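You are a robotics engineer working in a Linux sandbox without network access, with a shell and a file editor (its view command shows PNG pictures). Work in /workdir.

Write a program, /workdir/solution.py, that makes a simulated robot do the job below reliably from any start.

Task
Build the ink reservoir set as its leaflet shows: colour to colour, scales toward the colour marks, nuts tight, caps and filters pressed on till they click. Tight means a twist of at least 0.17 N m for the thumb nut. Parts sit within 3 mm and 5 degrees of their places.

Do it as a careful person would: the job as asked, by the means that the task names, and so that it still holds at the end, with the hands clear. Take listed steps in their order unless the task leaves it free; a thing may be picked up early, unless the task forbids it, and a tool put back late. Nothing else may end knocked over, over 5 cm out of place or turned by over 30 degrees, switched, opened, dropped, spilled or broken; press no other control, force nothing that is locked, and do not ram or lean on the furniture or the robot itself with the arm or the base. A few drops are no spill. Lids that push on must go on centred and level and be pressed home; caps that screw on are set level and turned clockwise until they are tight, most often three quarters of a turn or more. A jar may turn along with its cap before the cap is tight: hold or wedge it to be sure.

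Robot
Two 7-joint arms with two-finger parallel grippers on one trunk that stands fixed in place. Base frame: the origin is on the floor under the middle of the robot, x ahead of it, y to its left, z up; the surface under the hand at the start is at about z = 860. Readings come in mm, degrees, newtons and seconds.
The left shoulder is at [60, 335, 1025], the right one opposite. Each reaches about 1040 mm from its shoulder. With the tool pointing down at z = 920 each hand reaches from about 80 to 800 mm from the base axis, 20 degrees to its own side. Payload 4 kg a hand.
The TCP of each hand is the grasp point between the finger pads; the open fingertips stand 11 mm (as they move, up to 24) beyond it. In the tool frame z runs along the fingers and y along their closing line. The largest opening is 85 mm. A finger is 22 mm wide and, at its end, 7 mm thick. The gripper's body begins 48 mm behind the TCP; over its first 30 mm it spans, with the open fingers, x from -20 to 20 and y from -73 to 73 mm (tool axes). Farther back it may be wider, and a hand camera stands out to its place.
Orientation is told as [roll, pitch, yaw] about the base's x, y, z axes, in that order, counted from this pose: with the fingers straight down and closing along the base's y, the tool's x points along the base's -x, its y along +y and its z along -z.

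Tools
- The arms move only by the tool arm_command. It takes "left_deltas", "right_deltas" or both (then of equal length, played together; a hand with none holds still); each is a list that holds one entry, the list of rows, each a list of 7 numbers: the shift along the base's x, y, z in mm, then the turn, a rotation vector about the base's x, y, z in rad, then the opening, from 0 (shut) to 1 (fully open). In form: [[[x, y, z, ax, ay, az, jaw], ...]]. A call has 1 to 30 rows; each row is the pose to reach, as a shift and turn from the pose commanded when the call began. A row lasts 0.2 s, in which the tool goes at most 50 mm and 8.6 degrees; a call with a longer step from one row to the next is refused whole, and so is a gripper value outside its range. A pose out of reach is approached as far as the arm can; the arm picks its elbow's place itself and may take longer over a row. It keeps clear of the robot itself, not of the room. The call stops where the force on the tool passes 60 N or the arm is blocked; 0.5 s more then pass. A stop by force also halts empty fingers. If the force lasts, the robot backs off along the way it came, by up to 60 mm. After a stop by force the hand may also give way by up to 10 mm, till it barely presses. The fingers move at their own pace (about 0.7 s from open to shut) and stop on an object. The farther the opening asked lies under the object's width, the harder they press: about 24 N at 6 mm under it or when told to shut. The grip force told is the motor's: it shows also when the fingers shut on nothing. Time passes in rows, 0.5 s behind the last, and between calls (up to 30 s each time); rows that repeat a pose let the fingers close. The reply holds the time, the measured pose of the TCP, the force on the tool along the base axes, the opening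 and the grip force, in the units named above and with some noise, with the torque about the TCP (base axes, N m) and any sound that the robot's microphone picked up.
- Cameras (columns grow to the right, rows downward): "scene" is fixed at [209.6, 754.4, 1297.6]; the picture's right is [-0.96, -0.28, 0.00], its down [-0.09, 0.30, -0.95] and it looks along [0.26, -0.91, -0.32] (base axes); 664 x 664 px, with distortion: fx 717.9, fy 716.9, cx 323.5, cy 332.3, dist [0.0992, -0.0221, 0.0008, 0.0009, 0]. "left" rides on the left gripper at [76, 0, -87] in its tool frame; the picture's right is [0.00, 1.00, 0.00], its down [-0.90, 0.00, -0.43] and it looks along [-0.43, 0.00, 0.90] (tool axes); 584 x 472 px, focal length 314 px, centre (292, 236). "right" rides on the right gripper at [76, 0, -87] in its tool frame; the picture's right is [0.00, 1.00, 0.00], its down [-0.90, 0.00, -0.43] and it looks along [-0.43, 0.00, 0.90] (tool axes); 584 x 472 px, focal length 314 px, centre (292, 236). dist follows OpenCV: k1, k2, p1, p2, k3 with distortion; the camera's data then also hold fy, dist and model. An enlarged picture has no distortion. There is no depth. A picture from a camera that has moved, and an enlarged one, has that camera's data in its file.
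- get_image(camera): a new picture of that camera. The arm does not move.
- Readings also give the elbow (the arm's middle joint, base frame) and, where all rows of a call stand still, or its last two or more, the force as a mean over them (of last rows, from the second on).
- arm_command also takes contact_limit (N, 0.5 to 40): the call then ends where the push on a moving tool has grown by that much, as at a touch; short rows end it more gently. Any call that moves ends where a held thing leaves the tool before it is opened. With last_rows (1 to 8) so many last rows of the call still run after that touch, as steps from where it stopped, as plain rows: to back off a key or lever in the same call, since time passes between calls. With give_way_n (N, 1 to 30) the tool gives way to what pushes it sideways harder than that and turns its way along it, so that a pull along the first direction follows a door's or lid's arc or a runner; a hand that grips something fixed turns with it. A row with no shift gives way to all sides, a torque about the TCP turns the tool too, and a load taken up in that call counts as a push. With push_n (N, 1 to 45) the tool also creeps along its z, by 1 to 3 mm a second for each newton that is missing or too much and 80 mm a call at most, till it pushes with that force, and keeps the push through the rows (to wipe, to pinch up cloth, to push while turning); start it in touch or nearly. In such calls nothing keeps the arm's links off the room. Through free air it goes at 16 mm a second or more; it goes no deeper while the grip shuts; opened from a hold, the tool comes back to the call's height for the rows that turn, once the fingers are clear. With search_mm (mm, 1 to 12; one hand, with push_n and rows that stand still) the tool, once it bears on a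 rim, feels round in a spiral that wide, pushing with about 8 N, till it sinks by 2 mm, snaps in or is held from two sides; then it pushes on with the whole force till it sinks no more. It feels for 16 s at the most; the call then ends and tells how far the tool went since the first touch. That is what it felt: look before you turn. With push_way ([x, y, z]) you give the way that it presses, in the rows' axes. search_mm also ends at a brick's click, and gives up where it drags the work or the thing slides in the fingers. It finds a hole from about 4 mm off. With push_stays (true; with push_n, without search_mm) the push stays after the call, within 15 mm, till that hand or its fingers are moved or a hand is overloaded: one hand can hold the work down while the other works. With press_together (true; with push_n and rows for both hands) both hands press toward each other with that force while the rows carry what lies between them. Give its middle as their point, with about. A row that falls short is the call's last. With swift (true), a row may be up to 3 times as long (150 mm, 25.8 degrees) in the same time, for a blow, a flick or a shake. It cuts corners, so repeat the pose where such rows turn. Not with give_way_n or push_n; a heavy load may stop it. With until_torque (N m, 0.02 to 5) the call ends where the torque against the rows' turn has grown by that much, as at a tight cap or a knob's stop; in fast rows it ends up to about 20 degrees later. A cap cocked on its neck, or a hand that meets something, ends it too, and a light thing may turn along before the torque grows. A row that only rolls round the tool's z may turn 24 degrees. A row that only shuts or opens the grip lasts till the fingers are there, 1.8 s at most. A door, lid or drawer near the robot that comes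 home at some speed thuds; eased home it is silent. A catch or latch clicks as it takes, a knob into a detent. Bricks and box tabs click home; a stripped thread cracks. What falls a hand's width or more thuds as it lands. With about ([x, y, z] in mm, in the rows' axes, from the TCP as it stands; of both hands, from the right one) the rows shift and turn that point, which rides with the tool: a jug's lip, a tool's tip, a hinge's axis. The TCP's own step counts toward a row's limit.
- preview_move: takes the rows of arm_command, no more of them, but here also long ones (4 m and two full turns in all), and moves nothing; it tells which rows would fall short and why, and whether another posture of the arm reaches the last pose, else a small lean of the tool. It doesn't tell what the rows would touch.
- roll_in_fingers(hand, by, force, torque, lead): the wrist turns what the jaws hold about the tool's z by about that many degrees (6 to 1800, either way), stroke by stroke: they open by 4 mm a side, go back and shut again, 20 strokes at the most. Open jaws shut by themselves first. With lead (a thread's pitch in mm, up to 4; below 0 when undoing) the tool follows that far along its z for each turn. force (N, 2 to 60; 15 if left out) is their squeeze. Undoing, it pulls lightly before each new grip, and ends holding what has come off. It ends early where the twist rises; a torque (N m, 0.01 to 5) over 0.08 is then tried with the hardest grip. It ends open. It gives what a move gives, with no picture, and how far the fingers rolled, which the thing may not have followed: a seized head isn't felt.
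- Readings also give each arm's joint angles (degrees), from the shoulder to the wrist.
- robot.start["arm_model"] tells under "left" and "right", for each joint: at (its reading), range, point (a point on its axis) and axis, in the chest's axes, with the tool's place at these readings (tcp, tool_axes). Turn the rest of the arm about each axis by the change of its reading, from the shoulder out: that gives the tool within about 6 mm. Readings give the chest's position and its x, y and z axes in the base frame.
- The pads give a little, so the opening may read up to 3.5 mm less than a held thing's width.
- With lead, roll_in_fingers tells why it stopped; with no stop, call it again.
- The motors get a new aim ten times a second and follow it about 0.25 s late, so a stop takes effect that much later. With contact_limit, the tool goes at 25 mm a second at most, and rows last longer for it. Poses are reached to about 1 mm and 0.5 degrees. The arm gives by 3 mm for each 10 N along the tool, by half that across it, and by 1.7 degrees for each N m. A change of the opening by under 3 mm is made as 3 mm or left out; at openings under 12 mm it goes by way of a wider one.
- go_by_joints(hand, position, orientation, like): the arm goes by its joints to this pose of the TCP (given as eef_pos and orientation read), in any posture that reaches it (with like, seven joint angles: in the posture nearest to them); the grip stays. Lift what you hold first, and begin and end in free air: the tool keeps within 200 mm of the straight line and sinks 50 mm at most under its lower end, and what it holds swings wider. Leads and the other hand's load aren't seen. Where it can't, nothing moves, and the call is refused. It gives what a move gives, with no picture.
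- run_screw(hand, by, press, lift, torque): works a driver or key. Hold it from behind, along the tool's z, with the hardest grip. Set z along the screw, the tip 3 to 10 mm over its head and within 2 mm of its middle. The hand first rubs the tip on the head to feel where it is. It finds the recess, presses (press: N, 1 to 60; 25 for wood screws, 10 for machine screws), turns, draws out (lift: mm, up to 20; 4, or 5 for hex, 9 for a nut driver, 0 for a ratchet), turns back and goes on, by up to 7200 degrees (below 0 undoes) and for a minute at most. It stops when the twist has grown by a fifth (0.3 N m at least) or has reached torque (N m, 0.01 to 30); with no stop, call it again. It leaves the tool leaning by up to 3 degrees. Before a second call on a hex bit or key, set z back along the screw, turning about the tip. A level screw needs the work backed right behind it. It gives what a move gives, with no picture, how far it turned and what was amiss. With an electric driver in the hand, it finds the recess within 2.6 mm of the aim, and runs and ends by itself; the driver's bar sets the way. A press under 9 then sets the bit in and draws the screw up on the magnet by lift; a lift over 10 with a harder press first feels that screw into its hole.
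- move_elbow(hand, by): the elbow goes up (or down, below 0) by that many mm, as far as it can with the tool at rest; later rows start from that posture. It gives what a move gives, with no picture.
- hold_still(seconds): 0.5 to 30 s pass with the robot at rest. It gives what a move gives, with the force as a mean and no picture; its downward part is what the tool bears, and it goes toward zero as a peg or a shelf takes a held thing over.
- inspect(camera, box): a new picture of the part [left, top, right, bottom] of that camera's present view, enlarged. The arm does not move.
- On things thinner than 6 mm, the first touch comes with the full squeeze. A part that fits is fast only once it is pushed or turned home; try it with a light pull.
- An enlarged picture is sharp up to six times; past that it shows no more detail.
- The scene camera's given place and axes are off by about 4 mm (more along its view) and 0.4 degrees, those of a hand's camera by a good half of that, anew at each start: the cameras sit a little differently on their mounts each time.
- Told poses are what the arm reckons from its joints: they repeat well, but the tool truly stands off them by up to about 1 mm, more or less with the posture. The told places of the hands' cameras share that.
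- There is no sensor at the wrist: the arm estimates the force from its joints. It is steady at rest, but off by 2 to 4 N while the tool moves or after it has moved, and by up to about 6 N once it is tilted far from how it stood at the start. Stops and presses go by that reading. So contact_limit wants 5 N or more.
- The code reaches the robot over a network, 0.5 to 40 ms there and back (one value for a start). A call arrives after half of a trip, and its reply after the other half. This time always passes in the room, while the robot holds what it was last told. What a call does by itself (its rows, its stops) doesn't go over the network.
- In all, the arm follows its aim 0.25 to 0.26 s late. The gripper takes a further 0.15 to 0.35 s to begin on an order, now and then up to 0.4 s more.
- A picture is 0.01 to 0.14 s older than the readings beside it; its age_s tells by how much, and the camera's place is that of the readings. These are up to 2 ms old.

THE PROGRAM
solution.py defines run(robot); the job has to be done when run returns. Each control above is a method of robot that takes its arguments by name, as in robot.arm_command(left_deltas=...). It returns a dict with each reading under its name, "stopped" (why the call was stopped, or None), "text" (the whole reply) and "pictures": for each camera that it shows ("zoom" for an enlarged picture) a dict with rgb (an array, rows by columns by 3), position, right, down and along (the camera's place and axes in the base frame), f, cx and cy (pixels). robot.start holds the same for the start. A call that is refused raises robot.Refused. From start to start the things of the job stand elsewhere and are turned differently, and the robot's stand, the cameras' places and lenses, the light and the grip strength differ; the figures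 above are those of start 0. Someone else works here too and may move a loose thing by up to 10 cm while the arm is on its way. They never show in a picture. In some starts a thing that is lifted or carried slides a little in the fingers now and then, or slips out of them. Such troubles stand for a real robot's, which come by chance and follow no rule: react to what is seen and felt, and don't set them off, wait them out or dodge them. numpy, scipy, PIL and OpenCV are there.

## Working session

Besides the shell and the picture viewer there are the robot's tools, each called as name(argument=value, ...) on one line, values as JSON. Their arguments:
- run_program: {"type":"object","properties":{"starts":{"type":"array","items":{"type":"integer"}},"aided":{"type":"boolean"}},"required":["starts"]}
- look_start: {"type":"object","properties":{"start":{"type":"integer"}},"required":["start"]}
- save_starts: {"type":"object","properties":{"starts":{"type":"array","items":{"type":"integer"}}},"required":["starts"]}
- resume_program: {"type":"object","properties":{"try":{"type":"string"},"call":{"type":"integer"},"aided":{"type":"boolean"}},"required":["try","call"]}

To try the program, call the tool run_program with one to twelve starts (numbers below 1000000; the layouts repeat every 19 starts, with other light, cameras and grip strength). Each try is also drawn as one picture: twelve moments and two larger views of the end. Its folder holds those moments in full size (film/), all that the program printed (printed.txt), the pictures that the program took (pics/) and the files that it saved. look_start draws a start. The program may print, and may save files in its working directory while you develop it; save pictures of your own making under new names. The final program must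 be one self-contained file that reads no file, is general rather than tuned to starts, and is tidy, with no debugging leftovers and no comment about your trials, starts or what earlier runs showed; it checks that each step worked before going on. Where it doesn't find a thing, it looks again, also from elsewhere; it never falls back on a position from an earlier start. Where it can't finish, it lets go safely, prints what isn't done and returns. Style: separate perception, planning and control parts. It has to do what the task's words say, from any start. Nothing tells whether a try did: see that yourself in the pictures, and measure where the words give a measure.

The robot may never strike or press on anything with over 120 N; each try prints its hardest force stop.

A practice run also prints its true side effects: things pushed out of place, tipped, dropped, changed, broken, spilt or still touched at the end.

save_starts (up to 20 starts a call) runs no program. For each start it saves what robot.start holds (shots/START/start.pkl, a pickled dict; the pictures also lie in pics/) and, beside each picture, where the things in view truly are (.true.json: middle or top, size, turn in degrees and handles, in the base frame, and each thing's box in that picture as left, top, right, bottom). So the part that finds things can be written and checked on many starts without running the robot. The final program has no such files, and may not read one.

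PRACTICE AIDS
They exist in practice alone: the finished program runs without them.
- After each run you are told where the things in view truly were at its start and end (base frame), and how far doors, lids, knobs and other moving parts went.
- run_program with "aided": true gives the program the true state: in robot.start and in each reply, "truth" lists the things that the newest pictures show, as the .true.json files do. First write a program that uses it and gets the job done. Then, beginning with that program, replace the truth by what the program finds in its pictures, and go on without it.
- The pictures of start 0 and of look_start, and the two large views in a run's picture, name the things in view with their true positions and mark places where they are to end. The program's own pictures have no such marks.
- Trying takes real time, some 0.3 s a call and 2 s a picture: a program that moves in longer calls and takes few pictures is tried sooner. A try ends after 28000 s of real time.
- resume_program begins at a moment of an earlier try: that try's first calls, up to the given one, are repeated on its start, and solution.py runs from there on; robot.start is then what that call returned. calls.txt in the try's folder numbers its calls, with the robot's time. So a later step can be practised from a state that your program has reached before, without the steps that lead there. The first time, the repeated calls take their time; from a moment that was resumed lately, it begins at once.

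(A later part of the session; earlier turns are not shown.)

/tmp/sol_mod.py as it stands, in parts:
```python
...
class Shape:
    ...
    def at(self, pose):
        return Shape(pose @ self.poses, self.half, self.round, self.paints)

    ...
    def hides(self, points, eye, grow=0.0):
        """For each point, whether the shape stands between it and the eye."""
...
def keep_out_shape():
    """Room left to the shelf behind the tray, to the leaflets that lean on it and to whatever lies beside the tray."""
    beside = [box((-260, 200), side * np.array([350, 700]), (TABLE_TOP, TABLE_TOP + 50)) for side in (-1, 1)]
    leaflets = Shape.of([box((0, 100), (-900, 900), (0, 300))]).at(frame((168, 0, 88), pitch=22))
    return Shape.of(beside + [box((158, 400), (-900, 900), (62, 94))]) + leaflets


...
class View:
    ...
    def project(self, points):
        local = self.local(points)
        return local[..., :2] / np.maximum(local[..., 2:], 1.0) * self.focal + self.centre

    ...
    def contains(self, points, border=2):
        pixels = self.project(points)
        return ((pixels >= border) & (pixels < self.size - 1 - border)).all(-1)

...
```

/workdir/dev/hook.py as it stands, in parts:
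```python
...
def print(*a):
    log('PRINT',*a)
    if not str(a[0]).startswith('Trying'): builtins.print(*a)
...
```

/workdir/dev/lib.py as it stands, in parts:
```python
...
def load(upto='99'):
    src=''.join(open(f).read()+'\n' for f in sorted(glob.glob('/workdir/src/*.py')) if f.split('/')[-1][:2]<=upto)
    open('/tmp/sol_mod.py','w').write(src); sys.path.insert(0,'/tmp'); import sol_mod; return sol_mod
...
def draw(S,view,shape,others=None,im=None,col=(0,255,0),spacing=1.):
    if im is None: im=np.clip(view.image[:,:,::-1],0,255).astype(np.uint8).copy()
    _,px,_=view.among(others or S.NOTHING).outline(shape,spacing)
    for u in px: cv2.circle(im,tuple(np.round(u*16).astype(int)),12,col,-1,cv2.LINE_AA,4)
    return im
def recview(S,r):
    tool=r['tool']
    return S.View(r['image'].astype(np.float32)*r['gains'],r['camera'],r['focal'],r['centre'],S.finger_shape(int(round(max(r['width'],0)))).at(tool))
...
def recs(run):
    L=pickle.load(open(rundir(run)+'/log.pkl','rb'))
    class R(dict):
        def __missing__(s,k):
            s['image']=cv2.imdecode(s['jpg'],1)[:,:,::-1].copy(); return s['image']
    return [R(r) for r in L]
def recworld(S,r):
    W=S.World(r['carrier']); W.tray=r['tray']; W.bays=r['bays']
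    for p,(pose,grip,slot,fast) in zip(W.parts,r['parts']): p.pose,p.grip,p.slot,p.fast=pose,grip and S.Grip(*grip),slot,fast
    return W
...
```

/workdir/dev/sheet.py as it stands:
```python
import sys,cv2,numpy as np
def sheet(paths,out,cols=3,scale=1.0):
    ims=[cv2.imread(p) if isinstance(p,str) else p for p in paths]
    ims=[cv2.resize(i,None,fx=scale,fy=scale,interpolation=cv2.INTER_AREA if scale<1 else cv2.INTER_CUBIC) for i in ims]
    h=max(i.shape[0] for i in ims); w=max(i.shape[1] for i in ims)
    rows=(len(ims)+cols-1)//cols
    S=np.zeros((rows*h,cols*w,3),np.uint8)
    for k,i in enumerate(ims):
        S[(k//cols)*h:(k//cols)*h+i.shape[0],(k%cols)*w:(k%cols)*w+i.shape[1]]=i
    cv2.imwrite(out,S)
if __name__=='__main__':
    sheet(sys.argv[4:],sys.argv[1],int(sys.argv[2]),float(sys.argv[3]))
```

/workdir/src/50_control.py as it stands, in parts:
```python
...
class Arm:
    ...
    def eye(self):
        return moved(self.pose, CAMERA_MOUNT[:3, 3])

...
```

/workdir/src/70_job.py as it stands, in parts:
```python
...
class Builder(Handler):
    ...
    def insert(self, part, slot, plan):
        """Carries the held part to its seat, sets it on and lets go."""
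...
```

```bash
cd /workdir && cat src/30_vision.py; grep -n "^def " src/35_finding.py
```

```text
# ======================================================================================
# Perception: pictures, and shapes fitted to them
# ======================================================================================

class View:
    """A picture with its camera (x to the right, y down, z along the view) and what may hide things in it."""

    def __init__(self, image, camera, focal, centre, hand=NOTHING, others=NOTHING):
        self.image, self.camera, self.focal, self.centre = image, camera, focal, np.asarray(centre, float)
        self.hand, self.others = hand, others
        self.eye = camera[:3, 3]
        self.size = np.array(image.shape[1::-1])

    def among(self, others):
        return View(self.image, self.camera, self.focal, self.centre, self.hand, others)

    def local(self, points):
        return (np.asarray(points, float) - self.eye) @ self.camera[:3, :3]

    def project(self, points):
        local = self.local(points)
        return local[..., :2] / np.maximum(local[..., 2:], 1.0) * self.focal + self.centre

    def scale(self, points):
        """Pixels to the millimetre at these points."""
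        return self.focal / np.maximum(self.local(points)[..., 2], 1.0)

    def contains(self, points, border=2):
        pixels = self.project(points)
        return ((pixels >= border) & (pixels < self.size - 1 - border)).all(-1)

    def on_level(self, pixel, z):
        """The point at height z that shows at this pixel."""
        ray = self.camera[:3, :3] @ [*((np.asarray(pixel) - self.centre) / self.focal), 1]
        return self.eye + ray * (z - self.eye[2]) / min(ray[2], -0.05)

    def sample(self, pixels):
        flat = np.asarray(pixels, np.float32).reshape(len(pixels), -1, 2)
        values = cv2.remap(self.image, flat, None, cv2.INTER_LINEAR, borderMode=cv2.BORDER_REPLICATE)
        return values.reshape(*np.shape(pixels)[:-1], 3)

    def reduced(self, point, grain):
        """The same view with pixels no finer than `grain` millimetres at the point."""
        factor = min(1 / (grain * self.scale(point)), 1.0)
        image = cv2.resize(self.image, None, fx=factor, fy=factor, interpolation=cv2.INTER_AREA)
        centre = (self.centre + 0.5) * factor - 0.5
        return View(image, self.camera, self.focal * factor, centre, self.hand, self.others)

    def shows(self, points, shape=NOTHING):
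        """Which of these points on the shape are hidden neither by itself nor by anything else."""
        start = points + 0.7 * unit(self.eye - points)
        seen = self.contains(points) & ~self.hand.hides(start, self.eye, 1.0)
        seen[seen] &= ~(shape + self.others).hides(start[seen], self.eye, -0.15)
        return seen

    def outline(self, shape, spacing):
        """The shape's visible edge points, their pixels and the edges' normals in the picture."""
        points, tangents = shape.outline(self.eye, spacing)
        seen = self.shows(points, shape)
        points, tangents = points[seen], tangents[seen]
        pixels = self.project(points)
        return points, pixels, unit((self.project(points + tangents) - pixels)[:, ::-1] * [1, -1])

    def silhouette(self, shape, margin=0.0):
        mask = np.zeros(self.image.shape[:2], np.uint8)
        for corners in shape.corners():
            if self.local(corners)[:, 2].min() > 5:
                hull = cv2.convexHull(np.round(self.project(corners)).astype(np.int32))
                cv2.fillConvexPoly(mask, hull, 1)
                cv2.polylines(mask, [hull], True, 1, max(int(2 * margin * self.scale(corners.mean(0))), 1))
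        return mask > 0


Matches = namedtuple("Matches", "view points targets normals weights misses")


def match_edges(view, shape, reach, spacing):
    """Pairs the shape's outline with the strongest picture edges within `reach` millimetres."""
    points, pixels, normals = view.outline(shape, spacing)
    if len(points) == 0:
        return Matches(view, points, pixels, normals, np.zeros(0), np.zeros(0))
    scale = view.scale(points)
    reach = max(reach * np.median(scale), 2.0)
    offsets = np.arange(-np.ceil(reach) - 2, np.ceil(reach) + 2.5)
    line = pixels[:, None] + offsets[:, None] * normals[:, None]
    along = normals[:, None, ::-1] * [1, -1] * max(0.42 * np.median(scale), 0.6)
    profile = sum(view.sample(line + side * along) for side in range(-2, 3)) / 5
    slope = np.linalg.norm(profile[:, 2:] - profile[:, :-2], axis=-1)
    before, here, after = slope[:, :-2], slope[:, 1:-1], slope[:, 2:]
    contrast = here / (profile[:, 2:-2].mean(-1) + 40)
    strength = contrast ** 2 / (contrast ** 2 + 0.08 ** 2) * ((here >= before) & (here > after))
    best = np.argmax(strength * contrast ** 0.25 * np.exp(-(offsets[2:-2] / reach) ** 2), 1)
    at = np.arange(len(best)), best
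    offset = offsets[2:-2][best] + np.clip(
        (after[at] - before[at]) / np.maximum(4 * here[at] - 2 * before[at] - 2 * after[at], 1e-6), -0.5, 0.5)
    return Matches(view, points, pixels + offset[:, None] * normals, normals, strength[at], offset / scale)


Fit = namedtuple("Fit", "pose support matches")


def edge_spacing(shape):
    return max(shape.half.max() / 25, 1.0)


def fit_shape(views, shape, pose, freedom, axes=None, pivot=None, reaches=(2, 1.4, 1, 0.7, 0.5, 0.5)):
    """Moves the shape until its outline lies on the pictures' edges.

    `freedom` is how far it may be off: three shifts, and three turns about its point `pivot`, along
    `axes` (the base's if left out). The support is the share of the outline that found an edge.
    """
    axes = np.eye(3) if axes is None else axes
    pivot = shape.poses[0, :3, 3] if pivot is None else pivot
    freedom = np.asarray(freedom, float)
    spacing = edge_spacing(shape)
    total = np.zeros(6)
    for reach in reaches:
        placed, centre = shape.at(pose), moved(pose, pivot)
        found = [match_edges(view, placed, reach, spacing) for view in views]
        slopes, misses, weights = [], [], []
        for match in found:
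            view = match.view
            rays = (match.targets - view.centre) / view.focal
            across = np.c_[match.normals, -(match.normals * rays).sum(1)] @ view.camera[:3, :3].T
            slopes.append(np.c_[across @ axes, np.radians(np.cross(match.points - centre, across) @ axes)])
            misses.append(match.misses)
            weights.append(match.weights)
        slopes, misses, weights = np.concatenate(slopes) * freedom, np.concatenate(misses), np.concatenate(weights)
        if len(misses) < 8:
            return Fit(pose, 0.0, found)
        step = np.zeros(6)
        for _ in range(4):
            trust = weights / (1 + ((misses - slopes @ step) / (0.4 * reach)) ** 2) / 0.4 ** 2
            step = np.linalg.solve(slopes.T * trust @ slopes + np.eye(6), slopes.T * trust @ misses - total)
        total += step
        step = (step * freedom).reshape(2, 3) @ axes.T
        pose = frame(centre) @ nudge(step.ravel()) @ frame(-centre) @ pose
    tolerance = 0.35 + 0.5 / np.mean([view.scale(centre) for view in views])
    return Fit(pose, float(np.mean(weights * np.exp(-(misses / tolerance) ** 2))), found)


def calibrate_mount(fits):
    """The camera's error on its mount, and the carrier's pose, from fits of the carrier in several views."""
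    start = frame(np.median([fit.pose[:3, 3] for fit in fits], 0), heading(fits[0].pose[:3, 0]))
    on_table = abs(start[2, 3] + TABLE_TOP - TABLE_HEIGHT) < 8
    if on_table:
        start[2, 3] = TABLE_HEIGHT - TABLE_TOP
    spread = np.array([2.5, 2.5, 2.5, 0.3, 0.3, 0.3, 10, 10, 0.3 if on_table else 10, 0.01, 0.01, 3])

    def misses(guess):
        mount, pose = nudge(guess[:6] * spread[:6]), start @ nudge(guess[6:] * spread[6:])
        parts = [guess]
        for fit in fits:
            for view, points, targets, normals, weights, _ in fit.matches:
                local = moved(inverse(view.camera @ mount) @ pose @ inverse(fit.pose), points)
                seen = view.local(points)
                error = (local[:, :2] - seen[:, :2] / seen[:, 2:] * local[:, 2:]) * normals
                parts.append(error.sum(1) * np.sqrt(weights / max(weights.sum(), 20)) / 0.15)
        return np.concatenate(parts)

    best = least_squares(misses, np.zeros(12)).x * spread
    return nudge(best[:6]), start @ nudge(best[6:])

9:def paint_maps(image):
30:def best_of(*sightings):
115:def blob_peaks(mask, least):
127:def find_carrier(view):
143:def refit_carrier(view, pose):
150:def grey_gains(fits):
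163:def read_marks(view, carrier):
175:def look_at(view, part, point, world):
181:def resting_turns(kind, usual):
194:def laid(part, turn, view, pixel, level):
201:def lies_square(part, pose):
206:def refine(looks, part, pose, square, world):
222:def locate(looks, part, pixel, reach, world, usual):
237:def hollow_on_top(looks, pose):
250:def settled(looks, part, sighting, world):
262:def track(looks, part, world):
272:def see_seated(look, part):
278:def is_exposed(view, part, world):
284:def in_plain_sight(view, points, world):
290:def looks_absent(look, part, world):
299:def over_first_hit(view, pixel, solids, floor):
306:def unexplained(look, world, paints, large, margin):
325:def pad_contact(part, held, width):
333:def fit_held(view, part, tool, width, lifted):
```

```bash
cd /workdir && cat src/35_finding.py
```

```text
# ======================================================================================
# Perception: finding the carrier and the parts
# ======================================================================================

SURE, LIKELY = 0.55, 0.36
PAINT_GROUPS = (("orange",), ("yellow", "brass"), ("blue",), ("pink",), ("white",), ("black",))


def paint_maps(image):
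    """For each paint, how well each pixel's colour suits it (0 to 1)."""
    hue, saturation, value = cv2.split(cv2.cvtColor(image / 255, cv2.COLOR_RGB2HSV))
    usual = np.median(value[::4, ::4])

    def tinted(centre, width, least):
        return (ramp(np.abs(wrapped(hue - centre)), width + 8, width) * ramp(saturation, least - 0.16, least)
                * ramp(value, 0.06, 0.14))

    grey = ramp(saturation, 0.26, 0.14)
    white = grey * ramp(value / min(usual, 0.7), 0.8, 1.1)
    return {"orange": tinted(12, 9, 0.54), "pink": tinted(335, 15, 0.36), "blue": tinted(205, 16, 0.36),
            "yellow": tinted(53, 11, 0.52), "brass": np.maximum(tinted(42, 8, 0.6), 0.44 * ramp(value, 0.9, 0.98)),
            "black": np.maximum(grey * ramp(value, 0.65, 0.45), ramp(value, 0.22, 0.12)),
            "white": white, "pale": 0.45 * white + 0.55 * ramp(saturation, 0.34, 0.2)}


Sighting = namedtuple("Sighting", "score rank pose")
UNSEEN = Sighting(0.0, 0.0, None)


def best_of(*sightings):
    return max(sightings, key=lambda sighting: sighting.rank, default=UNSEEN)


class Look:
    """A view with a coarse copy of it, over which a shape's outline and paints can be slid."""

    DIRECTIONS = 8

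    def __init__(self, view, point, grain):
        self.view, self.coarse, self.grain = view, view.reduced(point, grain), grain
        image = self.coarse.image
        light = 4 * image.mean(-1, keepdims=True) + 160
        dx, dy = cv2.Sobel(image, -1, 1, 0) / light, cv2.Sobel(image, -1, 0, 1) / light
        angles = np.arange(self.DIRECTIONS) * np.pi / self.DIRECTIONS
        slopes = np.array([np.linalg.norm(dx * np.cos(a) + dy * np.sin(a), axis=-1) for a in angles])
        slopes = np.maximum(slopes - 0.7 * np.roll(slopes, self.DIRECTIONS // 2, 0), 0)
        self.paints = paint_maps(image)
        self.layers = np.array([*(slopes ** 2 / (slopes ** 2 + 0.12 ** 2)), *self.paints.values()], np.float32)
        self.padded, self.covered = {}, None

    def _slide(self, layers, pixels, span):
        if span not in self.padded:
            padded = np.pad(self.layers, ((0, 0), (span, span), (span, span)))
            self.padded[span] = sliding_window_view(padded, (2 * span + 1,) * 2, (1, 2))
        columns, rows = np.round(pixels).astype(int).T
        return self.padded[span][layers, rows, columns].mean(0)

    def agreement(self, shape, span=0):
        """How well the picture's colours suit the shape's paints, for each shift; None if it is hidden."""
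        view = self.coarse
        points, normals, paints = shape.skin(max(shape.half.max() / 9, 2.0))
        facing = (normals * unit(view.eye - points)).sum(1) > 0.25
        points, paints = (points + 0.03 * normals)[facing], paints[facing]
        seen = ~shape.hides(points, view.eye) & view.shows(points)
        total, weight = 0.0, 0.0
        for index, paint in enumerate(self.paints):
            chosen = seen & (paints == paint)
            if chosen.any():
                share = np.sqrt(chosen.sum())
                total += share * self._slide(self.DIRECTIONS + index, view.project(points[chosen]), span)
                weight += share
        return total / weight if seen.sum() > 0.15 * len(seen) and weight else None

    def scan(self, shape, pose, reach):
        """The best score within `reach` millimetres of the pose, and the pose moved there."""
        view, placed = self.coarse, shape.at(pose)
        anchor = placed.poses[0, :3, 3]
        span = int(reach / self.grain)
        points, pixels, normals = view.outline(placed, max(shape.half.max() / 14, 1.5))
        paint = self.agreement(placed, span)
        if len(points) < 15 or paint is None:
            return UNSEEN._replace(pose=pose)
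        directions = np.round(np.arctan2(normals[:, 1], normals[:, 0]) / np.pi * self.DIRECTIONS).astype(int)
        scores = self._slide(directions % self.DIRECTIONS, pixels, span) * (0.3 + 0.7 * paint)
        row, column = np.unravel_index(np.argmax(scores), scores.shape)
        found = view.on_level(view.project(anchor) + [column - span, row - span], anchor[2])
        return Sighting(scores[row, column], scores[row, column], shifted(pose, found - anchor))

    def overflow(self, shape):
        """How much of the shape's main paint shows just outside it, where nothing known could account for it."""
        view = self.coarse
        if self.covered is None:
            self.covered = view.silhouette(view.hand + view.others, 1.5)
        ring = view.silhouette(shape, 4.5) & ~view.silhouette(shape, 1.8)
        inside, paint = view.silhouette(shape) & ~self.covered, self.paints[shape.paints[0]]
        if shape.paints[0] == "black" and inside.any():
            light = view.image.max(-1) + 8
            paint = paint * ramp(light / np.percentile(light[inside], 30), 1.7, 1.3)
        return paint[ring & ~self.covered].sum() / max(ring.sum(), 1)

    def fit(self, shape, pose, freedom, crisp=1.0, by_colour=0.65, **options):
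        """Fits the shape and scores it by edges and colours; the rank also counts how much outline it explains."""
        fit = fit_shape([self.view], shape, pose, freedom, **options)
        placed, count = shape.at(fit.pose), len(fit.matches[0].points)
        paint = self.agreement(placed)
        if paint is None or count < 25:
            return UNSEEN._replace(pose=pose)
        in_sight = count / len(shape.at(fit.pose).outline(self.view.eye, edge_spacing(shape))[0])
        shadows = {"black": 0.25, "pale": 1.0}.get(shape.paints[0], 0.0)
        score = (fit.support / crisp * (1 - by_colour * max(1 - paint.item() / 0.8, 0))
                 * ramp(in_sight, 0.05, 0.35) * ramp(self.overflow(placed) - shadows, 0.5, 0))
        return Sighting(score, score * count ** 0.4, fit.pose)


def blob_peaks(mask, least):
    """The middles of the mask's blobs with their inner radii (pixels), largest first."""
    mask = binary_fill_holes(cv2.morphologyEx(mask.astype(np.uint8), cv2.MORPH_CLOSE, np.ones((3, 3), np.uint8)))
    depth = cv2.distanceTransform(mask.astype(np.uint8), cv2.DIST_L2, 5)
    while True:
        _, radius, _, pixel = cv2.minMaxLoc(depth)
        if radius < least:
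            return
        yield np.array(pixel, float), radius
        cv2.circle(depth, pixel, int(1.5 * radius + 9), 0, -1)


def find_carrier(view):
    """The carrier's pose in a picture of the bench, as a sighting."""
    floor = TABLE_HEIGHT - TABLE_TOP
    look = Look(view, view.on_level(view.centre, floor), 1.3)
    dark = (look.paints["black"] > 0.4) & ~look.coarse.silhouette(view.hand, 3)
    seeds = [look.coarse.on_level(pixel, floor) for pixel, _ in blob_peaks(dark, 9)]
    seeds = [seed for seed in seeds if 350 < seed[0] < 800 and abs(seed[1]) < 350][:10]
    shape, best = carrier_shape(), UNSEEN
    scans = [look.scan(shape, frame(seed, yaw), 70) for seed in seeds for yaw in (0, -5, 5, -10, 10)]
    for rough in sorted(scans, key=lambda scan: -scan.rank)[:3]:
        closer = best_of(*(look.scan(shape, rough.pose @ frame((0, y, 0), yaw), 12)
                           for y in (0, -50, 50) for yaw in (0, -2, 2)))
        best = best_of(best, look.fit(shape, closer.pose, (3, 3, 3, 0, 0, 2), reaches=(3, 2, 2, 1.5)))
    return best


def refit_carrier(view, pose):
    """The carrier's fit in a view whose camera may be a few millimetres off."""
    look = Look(view, pose[:3, 3], 0.7)
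    rough = best_of(*(look.scan(carrier_shape(), shifted(pose, UP * z), 9) for z in (0, -4, 4)))
    return fit_shape([view], carrier_shape(), rough.pose, (3, 3, 3, 0.4, 0.4, 1))


def grey_gains(fits):
    """The colour gains that make the carrier's plastic grey."""
    points, normals, paints = carrier_shape().skin(6)
    points = points[(normals[:, 2] > 0.9) & (paints == "black")]
    colours = []
    for fit in fits:
        view, placed = fit.matches[0].view, moved(fit.pose, points)
        colours.append(view.sample(view.project(placed[view.shows(placed, carrier_shape().at(fit.pose))])))
    colours = np.concatenate(colours)
    tint = np.median(colours / colours.mean(1, keepdims=True), 0)
    return (tint[1] / tint).astype(np.float32)


def read_marks(view, carrier):
    """How well each bay's colour mark suits each ink."""
    paints, votes = paint_maps(view.image), np.zeros((len(BAYS), len(INKS)))
    for bay, y in enumerate(BAYS):
        points = moved(carrier, [(-31.6, y + run, z) for run in (-13, -11, -9, 9, 11, 13) for z in (6, 8, 10)])
        points = points[view.shows(points, carrier_shape().at(carrier))]
        if len(points) and -unit(view.eye - points[0]) @ carrier[:3, 0] > 0.25:
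            columns, rows = np.round(view.project(points)).astype(int).T
            votes[bay] = [paints[ink][rows, columns].sum() / 18 for ink in INKS]
    return votes


def look_at(view, part, point, world):
    """A look for this part about the point, among the known things that may hide it."""
    others = world.things(without=[part]).near([point, (point + view.eye) / 2], 110 + max(part.kind.size) / 2)
    return Look(view.among(others), point, 0.6 if part.kind.round else 1.2)


def resting_turns(kind, usual):
    """The usual ways a part lies, or the other ones."""
    if kind is BAR:
        return [frame(yaw=yaw) for yaw in (range(-8, 12, 4) if usual else range(-88, 92, 4))]
    if not kind.round:
        falls = [frame()] if usual else [frame(pitch=90) @ frame(yaw=spin) for spin in (0, 90, 180, 270)]
        return [frame(yaw=yaw) @ fall for yaw in range(0, 360, 12) for fall in falls]
    if usual:
        return [frame()] if kind.reversible else [frame(), frame(pitch=180)]
    return ([frame(yaw=yaw, pitch=20) for yaw in range(0, 360, 60)]
            + [frame(yaw=yaw, pitch=76 if kind is FILTER else 90) for yaw in range(0, 360, 20)])


def laid(part, turn, view, pixel, level):
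    """The part turned so, resting on this level, with its middle showing at the pixel."""
    middle = moved(turn, UP * part.kind.size[2] / 2)
    foot = np.concatenate(part.shape.at(turn).corners())[:, 2].min()
    return shifted(turn, view.on_level(pixel, level + middle[2] - foot) - middle)


def lies_square(part, pose):
    """Whether the part lies on one of its flat faces."""
    return np.abs(pose[2, 2 if part.kind.round else slice(3)]).max() > 0.9998


def refine(looks, part, pose, square, world):
    """Fits the part to all the looks at once; the first one has the last word on its place."""
    spin = 6 * (not part.kind.round or not lies_square(part, pose))
    freedom = (3, 3, 0, 0, 0, spin) if square else (3, 3, 2.5, 8, 8 * (part.kind is not BAR), spin)
    axes = pose[:3, :3] if part.kind is BAR and not square else None
    pose = fit_shape([look.view for look in looks], part.shape, pose, freedom, axes).pose
    each = [look.fit(part.shape, pose, (1, 1, 0, 0, 0, 0), part.kind.crisp, reaches=(1.2, 0.7, 0.5)) for look in looks]
    spread = max(np.linalg.norm(seen.pose[:3, 3] - each[0].pose[:3, 3]) for seen in each)
    score, rank = np.mean([seen[:2] for seen in each], 0) * np.exp(-(spread / 3.5) ** 2)
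    if world.has_twin(part, pose):
        return UNSEEN._replace(pose=pose)
    if not world.bears(part, pose):
        score, rank = 0.85 * score, 0.8 * rank
    return Sighting(score, rank * (1 if square else 0.9), each[0].pose)


def locate(looks, part, pixel, reach, world, usual):
    """The best sighting of the part about this pixel of the first look."""
    look, turns, scans = looks[0], resting_turns(part.kind, usual), []
    for level in world.levels():
        half = part.kind.size[2] / 2
        foot = look.view.on_level(pixel, level + half) - UP * half
        if level < world.carrier[2, 3] - 1 or part.kind is BAR or world.has_surface(foot, without=[part]):
            scans += [look.scan(part.shape, laid(part, turn, look.view, pixel, level), reach) for turn in turns]
    scans = sorted((scan for scan in scans if scan.score > 0.1), key=lambda scan: -scan.rank)[:12]
    flat = [lies_square(part, scan.pose) and world.bears(part, scan.pose) for scan in scans]
    chosen = [(scan, True) for scan, square in zip(scans, flat) if square][:3]
    chosen += [(scan, False) for scan, square in zip(scans, flat) if not square][:2 if usual else 4]
    return best_of(*(refine(looks, part, scan.pose, square, world) for scan, square in chosen))


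def hollow_on_top(looks, pose):
    """Whether the looks show a cap's hollow at the end where this pose has its top."""
    votes = 0.0
    for look, (z, outward) in product(looks, ((0, -1), (CAP.size[2], 1))):
        view = look.view
        rings = [moved(pose, _circle(32, 0) * radius + UP * z) for radius in (7.3, 9.2)]
        seen = view.shows(rings[0]) & view.shows(rings[1])
        if seen.mean() > 0.5 and outward * unit(view.eye - rings[0][0]) @ pose[:3, 2] > 0.4:
            inner, rim = (view.sample(view.project(ring[seen])).sum(-1) + 15 for ring in rings)
            votes += outward * np.clip(np.percentile(np.log(rim / inner), 75) - 0.4, -0.3, 0.3)
    return votes > 0


def settled(looks, part, sighting, world):
    """The sighting, or a leaning one if that suits the looks clearly better, with the part's top at the right end."""
    if sighting.score > 0.2 and lies_square(part, sighting.pose):
        leaning = refine(looks, part, sighting.pose, False, world)
        if angle_between(leaning.pose[:3, 2], sighting.pose[:3, 2]) > (10 if part.kind.round else 3):
            sighting = best_of(sighting, leaning)
    if sighting.score and (hollow_on_top(looks, sighting.pose) if part.kind is CAP else
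                           part.kind.reversible and lean(sighting.pose) > 90):
        return sighting._replace(pose=sighting.pose @ frame(UP * part.kind.size[2], pitch=180))
    return sighting


def track(looks, part, world):
    """The part's sighting at or near the place where it is thought to be."""
    rough = looks[0].scan(part.shape, part.pose, 4)
    best = refine(looks, part, rough.pose, lies_square(part, part.pose), world)
    for usual, enough in ((True, 0.8), (False, 0.7 if part.kind.round else SURE)):
        if best.score < enough:
            best = best_of(best, locate(looks, part, looks[0].view.project(part.middle), 12, world, usual))
    return settled(looks, part, best, world)


def see_seated(look, part):
    """The sighting of a part that should stand upright close to its noted pose."""
    rough = look.scan(part.shape, part.pose, 2)
    return look.fit(part.shape, rough.pose, (1, 1, 0.3, 0.1, 0.1, 0.5 * (not part.kind.round)), part.kind.crisp)


def is_exposed(view, part, world):
    """Whether most of the part's top shows in the view."""
    points = part.middle + _circle(8, 0) * min(part.kind.size[:2]) * 0.4 + UP * part.kind.size[2] / 2
    return view.among(world.things(without=[part])).shows(points).mean() > 0.7


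def in_plain_sight(view, points, world):
    """For each point, whether a small part that lay there would show well in a whole picture."""
    return (view.contains(points, 20) & (np.linalg.norm(points - view.eye, axis=1) < 400)
            & ~view.hand.hides(points, view.eye, 7) & ~world.things().hides(points + 6 * UP, view.eye, 2))


def looks_absent(look, part, world):
    """Whether the part's colours are not where it should show in a whole picture."""
    if not look.view.contains(part.middle, 25) or not is_exposed(look.view, part, world):
        return False
    look.coarse = look.coarse.among(world.things(without=[part]))
    paint = look.agreement(part.shape.at(part.pose), 2)
    return paint is not None and paint.max() < 0.25


def over_first_hit(view, pixel, solids, floor):
    """The point on this pixel's ray that lies a little higher than where it first meets the solids."""
    ray = np.array([view.on_level(pixel, floor + z) for z in np.arange(104, TABLE_TOP - 4, -2)])
    inside = np.flatnonzero(solids.distance(ray) < 0)
    return ray[max(inside.min(initial=len(ray) - 1) - 4, 0)]


def unexplained(look, world, paints, large, margin):
    """Points over blobs of these paints, on the tray or within `margin` of it, that no known thing accounts for."""
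    view, floor, known, solids = look.coarse, world.carrier[2, 3], world.things(), world.solids()
    colourless = paints[0] in ("black", "white")
    if not colourless:
        known = known[np.isin(known.paints, paints)] + marks_shape().at(world.carrier)
    fingers = view.silhouette(view.hand, 2)
    mask = (np.max([look.paints[paint] for paint in paints], 0) > 0.45) & ~(view.silhouette(known, 1.5) | fingers)
    room = cv2.distanceTransform(np.pad(~fingers, 1).astype(np.uint8), cv2.DIST_L2, 5)
    least, most = (11, 60) if large else (4.5, 15) if colourless else (1.6, 20)
    for pixel, radius in blob_peaks(mask, 1.9):
        point = view.on_level(pixel, floor + 35) if large else over_first_hit(view, pixel, solids, floor)
        x, y, _ = moved(inverse(world.tray), point)
        if (TRAY_X[0] - margin - 30 < x < TRAY_X[1] + min(margin + 20, 110) and abs(y) < TRAY_Y[1] + margin
                and least < radius / view.scale(point) < most and np.linalg.norm(point - view.eye) < 430
                and room[int(pixel[1]), int(pixel[0])] > (38 if large else 12) * view.scale(point)):
            yield point


def pad_contact(part, held, width):
    """The middle of what lies between the pads, in the part's frame; None if nothing does."""
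    points = part.shape.skin(min(part.kind.size) / 6, ends=True)[0]
    x, _, z = moved(held, points).T
    between = (np.abs(x) < 11) & (z < fingertip(width) - 0.5)
    return points[between].mean(0) if between.any() else None


def fit_held(view, part, tool, width, lifted):
    """The pose of the held part in the tool's frame, as a sighting.

    One picture hardly tells depth. So the part may have slid either downward or sideways but
    not both: by preference downward once it is lifted, and sideways before. A reservoir hangs
    steadily and its sides mirror other things, so its colour counts little and a swing is doubted.
    """
    shape, start, closing = part.shape, tool @ part.grip.held, tool[:3, 1]
    if part.kind is SEAL:
        shape = Shape(shape.poses, shape.half * [1, min(width / SEAL.size[1], 1), 1], shape.round, shape.paints)
    down = unit(closing * closing[2] - UP)
    pivot = pad_contact(part, part.grip.held, width)
    look, hangs = Look(view, start[:3, 3], 0.5 if part.kind.round else 1.0), part.kind is RESERVOIR

    def fit(pose, freedom, weight):
        found = look.fit(shape, pose, freedom, part.kind.crisp, 0.15 if hangs else 0.65, pivot=pivot,
                         axes=np.transpose([np.cross(closing, down), closing, down]))
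        held = inverse(tool) @ found.pose
        return Sighting(found.score, weight * found.rank, held) if pad_contact(part, held, width) is not None else UNSEEN

    def likeliest(slides, pitches, reach):
        centre = start[:3, 3] if pivot is None else moved(start, pivot)
        slips = [frame(centre + down * slide) @ nudge(np.r_[0, 0, 0, pitch * closing]) @ frame(-centre) @ start
                 for slide, pitch in product(slides, pitches)]
        return sorted(((look.scan(shape, slip, reach), slip) for slip in slips), key=lambda pair: -pair[0].rank)[:3]

    def search(slid, pitches, turns, weight):
        if slid:
            return [fit(slip, (0, 0.4, 2, *turns), weight) for _, slip in likeliest(range(-4, 15, 2), pitches, 1.5)]
        return [fit(scan.pose, (2, 0.6, 0, *turns), weight) for scan, _ in likeliest((0,), pitches, 7)]

    shifts = (0, 0.4, 2) if lifted else (2, 0.6, 0)
    slight, loose = (0.3, 0 if part.kind.round else 3, 0), (8 if part.kind is SEAL else 0.3, 8, 0)
    best = fit(start, (*shifts, *slight), 1)
    if best.score < 0.75:
        best = best_of(best, fit(start, (*shifts, *loose), 0.85),
                       *search(lifted, (0, -4, 4) if hangs else (0,), slight, 0.95))
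    if best.score < (0.42 if hangs else 0.55):
        pitches = (0, -10, 10, -20, 20, -32, 32, -45, 45)
        best = best_of(best, *search(True, pitches, loose, 0.8), *search(False, pitches, loose, 0.8))
    return best
```

```bash
cd /workdir && sed -n 252,310p runs/035_start42/log.txt | cut -c1-170
```

```text
 717 1144    plan pink filler cap -> T5.6 right held[-3.0, -0.0, 27.8]^0.0 pick[697, -176, 888, -30, 0, 0] place[584, -75, 970, 0, 0, 0]  
 723 1155    check pink filler cap -> False None n0  #175 
 724 1155  > advance filler cap [pink,yellow]
 724 1155    plan yellow filler cap -> T4.0 right held[-0.9, 0.0, 29.2]^10.0 pick[524, -187, 895, -180, 10, 0] place[583, -124, 972, -180, 10, 0]  
 729 1165    check yellow filler cap -> True [527.5, -187.2, 866.0]^0.0 n3  #177 
 734 1171    lower 894.9 10 -> -0.4 at[523.4, -187.3, 894.5]^10.3 w29.6 F0.4 T-0.14 
 737 1173    fit_held yellow filler cap -> S0.87 [-1.6, 0.0, 29.1]^10.0  w20.8 #179 
 739 1174    fit_held yellow filler cap -> S0.82 [-1.7, 0.1, 29.4]^10.0  w20.8 #180 
 741 1176    fit_held yellow filler cap -> S0.70 [-1.7, 0.0, 29.2]^10.0  w20.8 #181 
 743 1177    fit_held yellow filler cap -> S0.71 [-1.6, 0.2, 28.8]^10.0  w20.8 #182 
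 744 1177    align yellow filler cap yellow -> [0.0, -0.4, 0.0]^0.0  
 748 1181    lower 970.9 10 -> 1.3 at[583.8, -124.8, 972.1]^10.3 w20.8 F2.8 T-0.34 
 749 1184      TXT heard: snap
 749 1184    push 17 2 -> None at[584.1, -124.6, 971.2]^10.7 w20.8 F16.6 T-0.3 
 754 1189    see_seated yellow filler cap -> S0.77 [588.4, -124.8, 942.7]^0.1  #184 
 754 1189  > advance filler cap [pink]
 754 1189    > seek pink filler cap
 782 1237      identify [510.3, -487.5, 866.8] -> None  #192 
 783 1237      identify [511.3, -463.1, 866.8] -> None  #193 
 784 1237      identify [513.2, -424.6, 866.8] -> None  #194 
 809 1285      identify [513.3, -488.9, 866.8] -> None  #201 
 810 1285      identify [516.9, -462.8, 866.8] -> None  #202 
 810 1285      > comb_carrier pink filler cap [699.9, -177.4, 867.0] 0.6
 844 1354      identify [504.5, -464.5, 866.8] -> None  #213 
 845 1354      identify [510.9, -425.0, 866.8] -> None  #214 
 857 1380      check yellow vent filter -> True [403.3, -347.2, 860.0]^0.0 n2  #218 
 872 1406      identify [580.2, -476.4, 866.8] -> None  #223 
 873 1406      identify [517.9, -464.2, 866.8] -> None  #224 
 874 1406      identify [520.9, -426.3, 866.8] -> None  #225 
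 877 1412      > comb_carrier pink filler cap [699.9, -177.4, 867.0] 0.5
 886 1427    > free pink filler cap
 886 1427      > set_aside pink filler cap
 886 1427        plan pink filler cap -> None  
 890 1440      check pink filler cap -> True [648.2, -103.7, 878.2]^79.3 n1  #230 
 891 1440  PRINT Trying again: there is no way to take the pink filler cap.
 891 1440  > advance filler cap [pink]
 891 1440    > seek pink filler cap
 919 1494      identify [587.1, -51.6, 952.8] -> None  #239 
 932 1515      identify [495.5, -468.6, 866.8] -> None  #243 
 933 1515      identify [506.9, -424.4, 866.8] -> None  #244 
 937 1524      > comb_carrier pink filler cap [631.7, -86.5, 953.3] 0.6
 947 1547    > free pink filler cap
 947 1547      > set_aside pink filler cap
 947 1547        plan pink filler cap -> T24.2 right held[0.7, 0.0, 28.0]^55.0 pick[587, -53, 979, -270, -25, 0] place[366, 21, 885, -60, 55, 0]  
 953 1566        check pink filler cap -> False None n0  #249 
 954 1566  > advance filler cap [pink]
 954 1566    > seek pink filler cap
 982 1623      identify [517.3, -471.3, 866.8] -> None  #257 
1003 1654      identify [489.9, -483.9, 866.8] -> None  #262 
1004 1654      identify [487.2, -458.7, 866.8] -> None  #263 
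1008 1659      identify [518.7, -460.0, 866.8] -> None  #265 
1009 1659      identify [520.5, -439.2, 866.8] -> None  #266 
1032 1709      > comb_carrier pink filler cap [586.7, -49.2, 954.3] 0.6
1090 1846      identify [516.1, -487.7, 866.8] -> None  #289 
1091 1846      identify [517.8, -461.8, 866.8] -> None  #290 
1092 1846      identify [515.7, -423.9, 866.8] -> None  #291 
1096 1854      > comb_carrier pink filler cap [586.7, -49.2, 954.3] 0.5
1103 1871    > free pink filler cap
1103 1871      > set_aside pink filler cap
```

View /workdir/runs/035_start42/film.png

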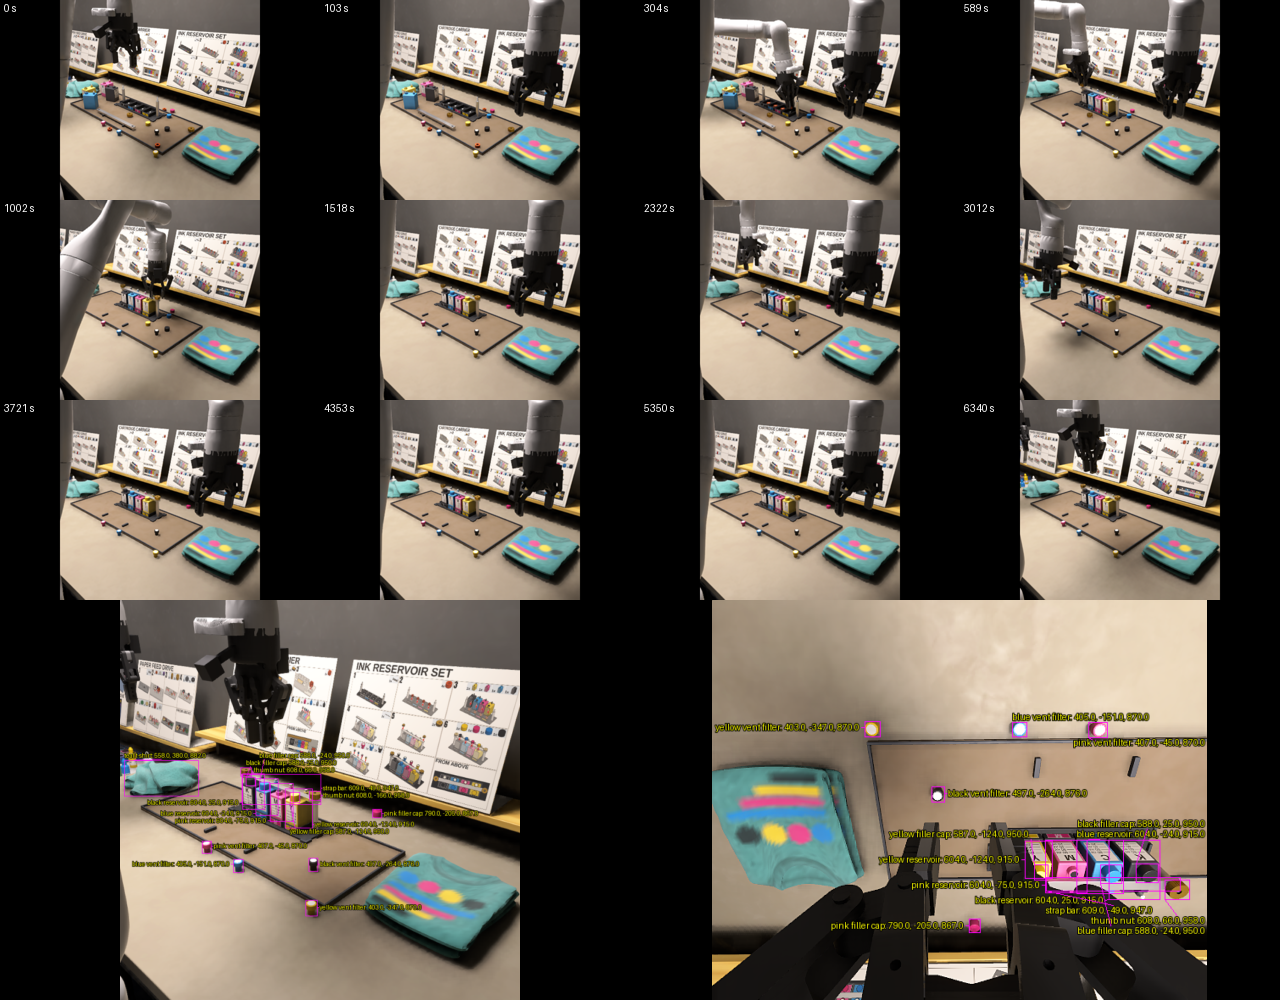

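```bash
cd /workdir && cat dev/t_under.py; python - <<'E'
import sys; sys.path.insert(0,'dev')
from lib import *
S=load('40'); L=recs('35.42')
p=np.array([790,-205,867.])
out=[]
for i,r in enumerate(L):
    if r['call']>723 and not r['args']:
        v=recview(S,r)
        if v.contains(p,10):
            d=v.eye-p
            out.append((round(np.degrees(np.arctan2(d[2],-d[0]))),i,v.project(p).round().tolist(),v.eye.round().tolist()))
for o in sorted(out)[:12]: print(o)
E
```

```text
import sys; sys.path.insert(0,'/workdir/dev')
from t_sim import *
for kind,x in [(S.FILTER,175),(S.FILTER,195),(S.CAP,175),(S.CAP,195),(S.SEAL,180),(S.SEAL,195),(S.NUT,180),(S.NUT,195)][int(sys.argv[1])::2]:
    W=make(10,0); p=W.of_kind(kind)[0]; p.pose=W.tray@S.frame((x,47,-11),20)
    [setattr(q,"pose",W.tray@S.frame((-200,300,-11))) for q in W.parts if q is not p and np.linalg.norm(q.middle-p.middle)<120]
    B=Dry(W); S.print=lambda *a:B.notes.append(a[0]); t=time.time()
    for a in (0,4,7):
        B.attempts[p]=a; plan=B.plan(p,B.table_places(p))
        if plan: break
    if plan:
        over=S.shifted(plan.pick,S.UP*S.pick_rise(p,plan.pick,plan.grip.width))
        print(kind.name,x,a,round(plan.cost,1),S.coordinates(plan.grip.side,plan.pick),[w[:3].round() for w in B.route(plan.grip.side,B.arms[plan.grip.side].pose,over,plan.grip.coming)],'%.0fs'%(time.time()-t),flush=True)
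    else: print(kind.name,x,'none','%.0fs'%(time.time()-t),flush=True)
(23, 879, [287.0, 430.0], [223.0, -48.0, 1113.0])
(23, 907, [265.0, 431.0], [221.0, -2.0, 1114.0])
(24, 195, [65.0, 393.0], [245.0, 5.0, 1112.0])
(24, 269, [262.0, 432.0], [221.0, -3.0, 1115.0])
(24, 336, [254.0, 433.0], [222.0, 16.0, 1116.0])
(24, 363, [265.0, 434.0], [222.0, -3.0, 1116.0])
(24, 389, [251.0, 432.0], [221.0, 17.0, 1116.0])
(24, 413, [263.0, 431.0], [221.0, -3.0, 1115.0])
(24, 442, [252.0, 435.0], [222.0, 16.0, 1116.0])
(24, 477, [77.0, 398.0], [245.0, -16.0, 1113.0])
(24, 505, [263.0, 432.0], [222.0, -3.0, 1116.0])
(24, 532, [265.0, 430.0], [221.0, -2.0, 1115.0])
```

```bash
cd /workdir && cat dev/t_sim.py; python - <<'E'
import sys; sys.path.insert(0,'dev')
from lib import *
S=load('40'); L=recs('35.42')
ims=[]
for i in (879,195):
    r=L[i]; W=recworld(S,r); v=recview(S,r)
    ims.append(draw(S,v,S.keep_out_shape().at(W.tray)[[2]],spacing=6.))
p=np.array([790,-205,867.])
c=[]
for i,r in enumerate(L):
    if r['call']>723 and not r['args']:
        v=recview(S,r)
        if v.contains(p,30) and not v.hand.hides(p[None],v.eye,5)[0] and np.linalg.norm(v.eye-p)<420 and v.eye[0]<650: c.append(i)
print(c)
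for i in c[:4]:
    r=L[i]; W=recworld(S,r); v=recview(S,r)
    ims.append(draw(S,v,S.keep_out_shape().at(W.tray)[[2]],spacing=6.))
sheet(ims,'/tmp/a.png',3,0.8)
E
```

```text
# planner-level dry run: t_sim.py seed layouts...
import sys,time; sys.path.insert(0,'/workdir/dev')
from lib import *
S=load(); np.set_printoptions(precision=1,suppress=True)
LAY=pickle.load(open('/workdir/dev/layouts.pkl','rb'))
def make(n,seed):
    rng=np.random.default_rng(1000*seed+n); T=list(LAY[n]); bar=[t for t in T if t['name']=='strap bar'][0]['centre']
    W=S.World(S.frame((bar[0]+143,bar[1],871))); W.bays=dict(zip(S.INKS,S.BAYS))
    for p in W.parts:
        ts=[t for t in T if t['name']==str(p)]
        if not ts: continue
        t=ts[0]; T.remove(t); c=np.array(t['centre'])
        if p.kind is S.BAR: p.pose=S.frame((c[0],c[1],t['foot_top_z'][0]),t['yaw']+90)
        elif p.kind is S.RESERVOIR: p.pose=S.frame((c[0],c[1],t['foot_top_z'][0]),t['yaw']+90)
        elif t['tilt']>150: p.pose=S.frame(c,0,0,180)@S.frame(-S.UP*p.kind.size[2]/2)
        elif t['tilt']>5:
            x,y,_=S.moved(S.inverse(W.tray),c); gaps={0:abs(x-65),180:abs(x+181),90:abs(y-308),-90:abs(y+308)}; way=0 if x>67 else min(gaps,key=gaps.get)
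            inside=S.TRAY_X[0]+2<x<S.TRAY_X[1]-2 and abs(y)<308
            p.pose=S.frame(c,way+180*inside,0,t['tilt'])@S.frame(-S.UP*p.kind.size[2]/2)
        else: p.pose=S.frame((c[0],c[1],t['foot_top_z'][0]))
    def drop(p,near):
        for _ in range(3000):
            xy=near+rng.uniform(-70,70,2) if near is not None else W.tray[:2,3]+rng.uniform((-205,-325),(95,250))
            x,y=xy-W.tray[:2,3]
            if not(-260<x<100 and abs(y)<330): continue
            z=866 if S.TRAY_X[0]<x<S.TRAY_X[1] and abs(y)<310 else 860
            pose=S.frame((*xy,z),rng.uniform(0,360)); pts=p.shape.at(pose).skin(5,ends=True)[0]
            if W.things(without=[p]).distance(pts).min()>2: p.pose=pose; return
    for p in W.parts:
        if p.pose is None: drop(p,None)
    if seed:
        for i in rng.choice(len(W.parts),4,replace=False):
            if W.parts[i].kind is not S.BAR: drop(W.parts[i],W.parts[i].pose[:2,3])
    return W
class FakeArm:
    def __init__(s,side): s.side=side; s.pose=S.tool_pose((440,520*S.SIDES[side],1080),110*S.SIDES[side]); s.opening=s.width=85; s.home=S.tool_pose((430,170*S.SIDES[side],1130),0); s.clicks=0; s.gripping=True; s.stalled=False; s.joints=S.PARKED_JOINTS
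    eye=S.Arm.eye; error=S.Arm.error; _step=staticmethod(S.Arm._step)
    def follow(s,route,pace=0): s.pose=S.pose_at(route[-1])
    def settle(s,p): s.pose=p
    def set_fingers(s,o): s.opening=s.width=o
    def wait(s): pass
    def unwind(s,l): pass
    def rise(s,h): s.pose=S.shifted(s.pose,S.UP*h)
    def lower(s,level,lim): s.rise(level-s.pose[2,3]+(3 if lim==10 and s.width>30 else 0)); s.clicks+=1; return 1.
    def push(s,*a,**k): pass
class Dry(S.Builder):
    def __init__(s,W):
        s.arms={k:FakeArm(k) for k in S.SIDES}; s.arm=s.arms['right']; s.last_seen={}; s.world=W; s.attempts=S.Counter(); s.notes=[]; s.unseen=np.zeros((0,3))
    def check(s,p,strict=True): p.views=(None,None)[:0]; return True
    def look_again(s,p): s.notes.append('NOWAY %s %s'%(p,p.middle-s.world.tray[:3,3]))
    def look_around(s,*a,**k): pass
    def see_held(s,p,lifted=True): pass
    def width_suits(s,p): return True
    def align(s,p,slot): return np.eye(4)
    def confirm(s,p,slot,sunk=0.): p.pose=S.displacement(p.kind,p.pose,s.world.seat(p.kind,slot)@S.frame(-S.UP*sunk))@p.pose
    def take(s,p,grip,pick):
        if grip.slack: s.notes.append('slack%.1f %s %s'%(grip.slack,p,p.middle-s.world.tray[:3,3]))
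        s.arm.pose=pick; p.forget(); p.grip=grip; s.arm.width=grip.width
    def put_down(s,p,plan=None): s.notes.append('aside %s'%p); S.Builder.put_down(s,p,plan)
    def tighten(s,nut):
        home=s.world.seat(S.NUT,nut.slot)@S.frame(-S.UP*S.THREAD); st=S.screw_strokes(home,s.world.scenery(without=[nut]),s.arm.side)
        if not st: raise S.Trouble('a nut cannot be reached')
        arm=s.use(st[0].side); s.travel(arm,S.shifted(st[0].start(nut),S.UP*22)); nut.pose=home
        if st[0].arc<100: s.notes.append('arc%d'%st[0].arc)
if __name__=='__main__':
    for n in map(int,sys.argv[2:]):
        W=make(n,int(sys.argv[1])); B=Dry(W); B.ATTEMPTS=14; S.print=lambda *a:B.notes.append(a[0][14:70]); t=time.time()
        try: B.build(); B.finish(); res='ok'
        except S.Trouble as e: res='FAIL %s'%e
        print(n,res,'%.0fs'%(time.time()-t),dict(S.Counter(B.notes)),flush=True)
[185, 211, 231, 253, 267, 281, 296, 318, 332, 345, 360, 371, 385, 397, 411, 423, 438, 452, 487, 503, 514, 530, 543, 580, 595, 609, 624, 629, 639, 647, 661, 673, 689, 702, 737, 748, 805, 820, 836, 849, 866, 869, 880, 889, 905, 918, 929, 933]
```

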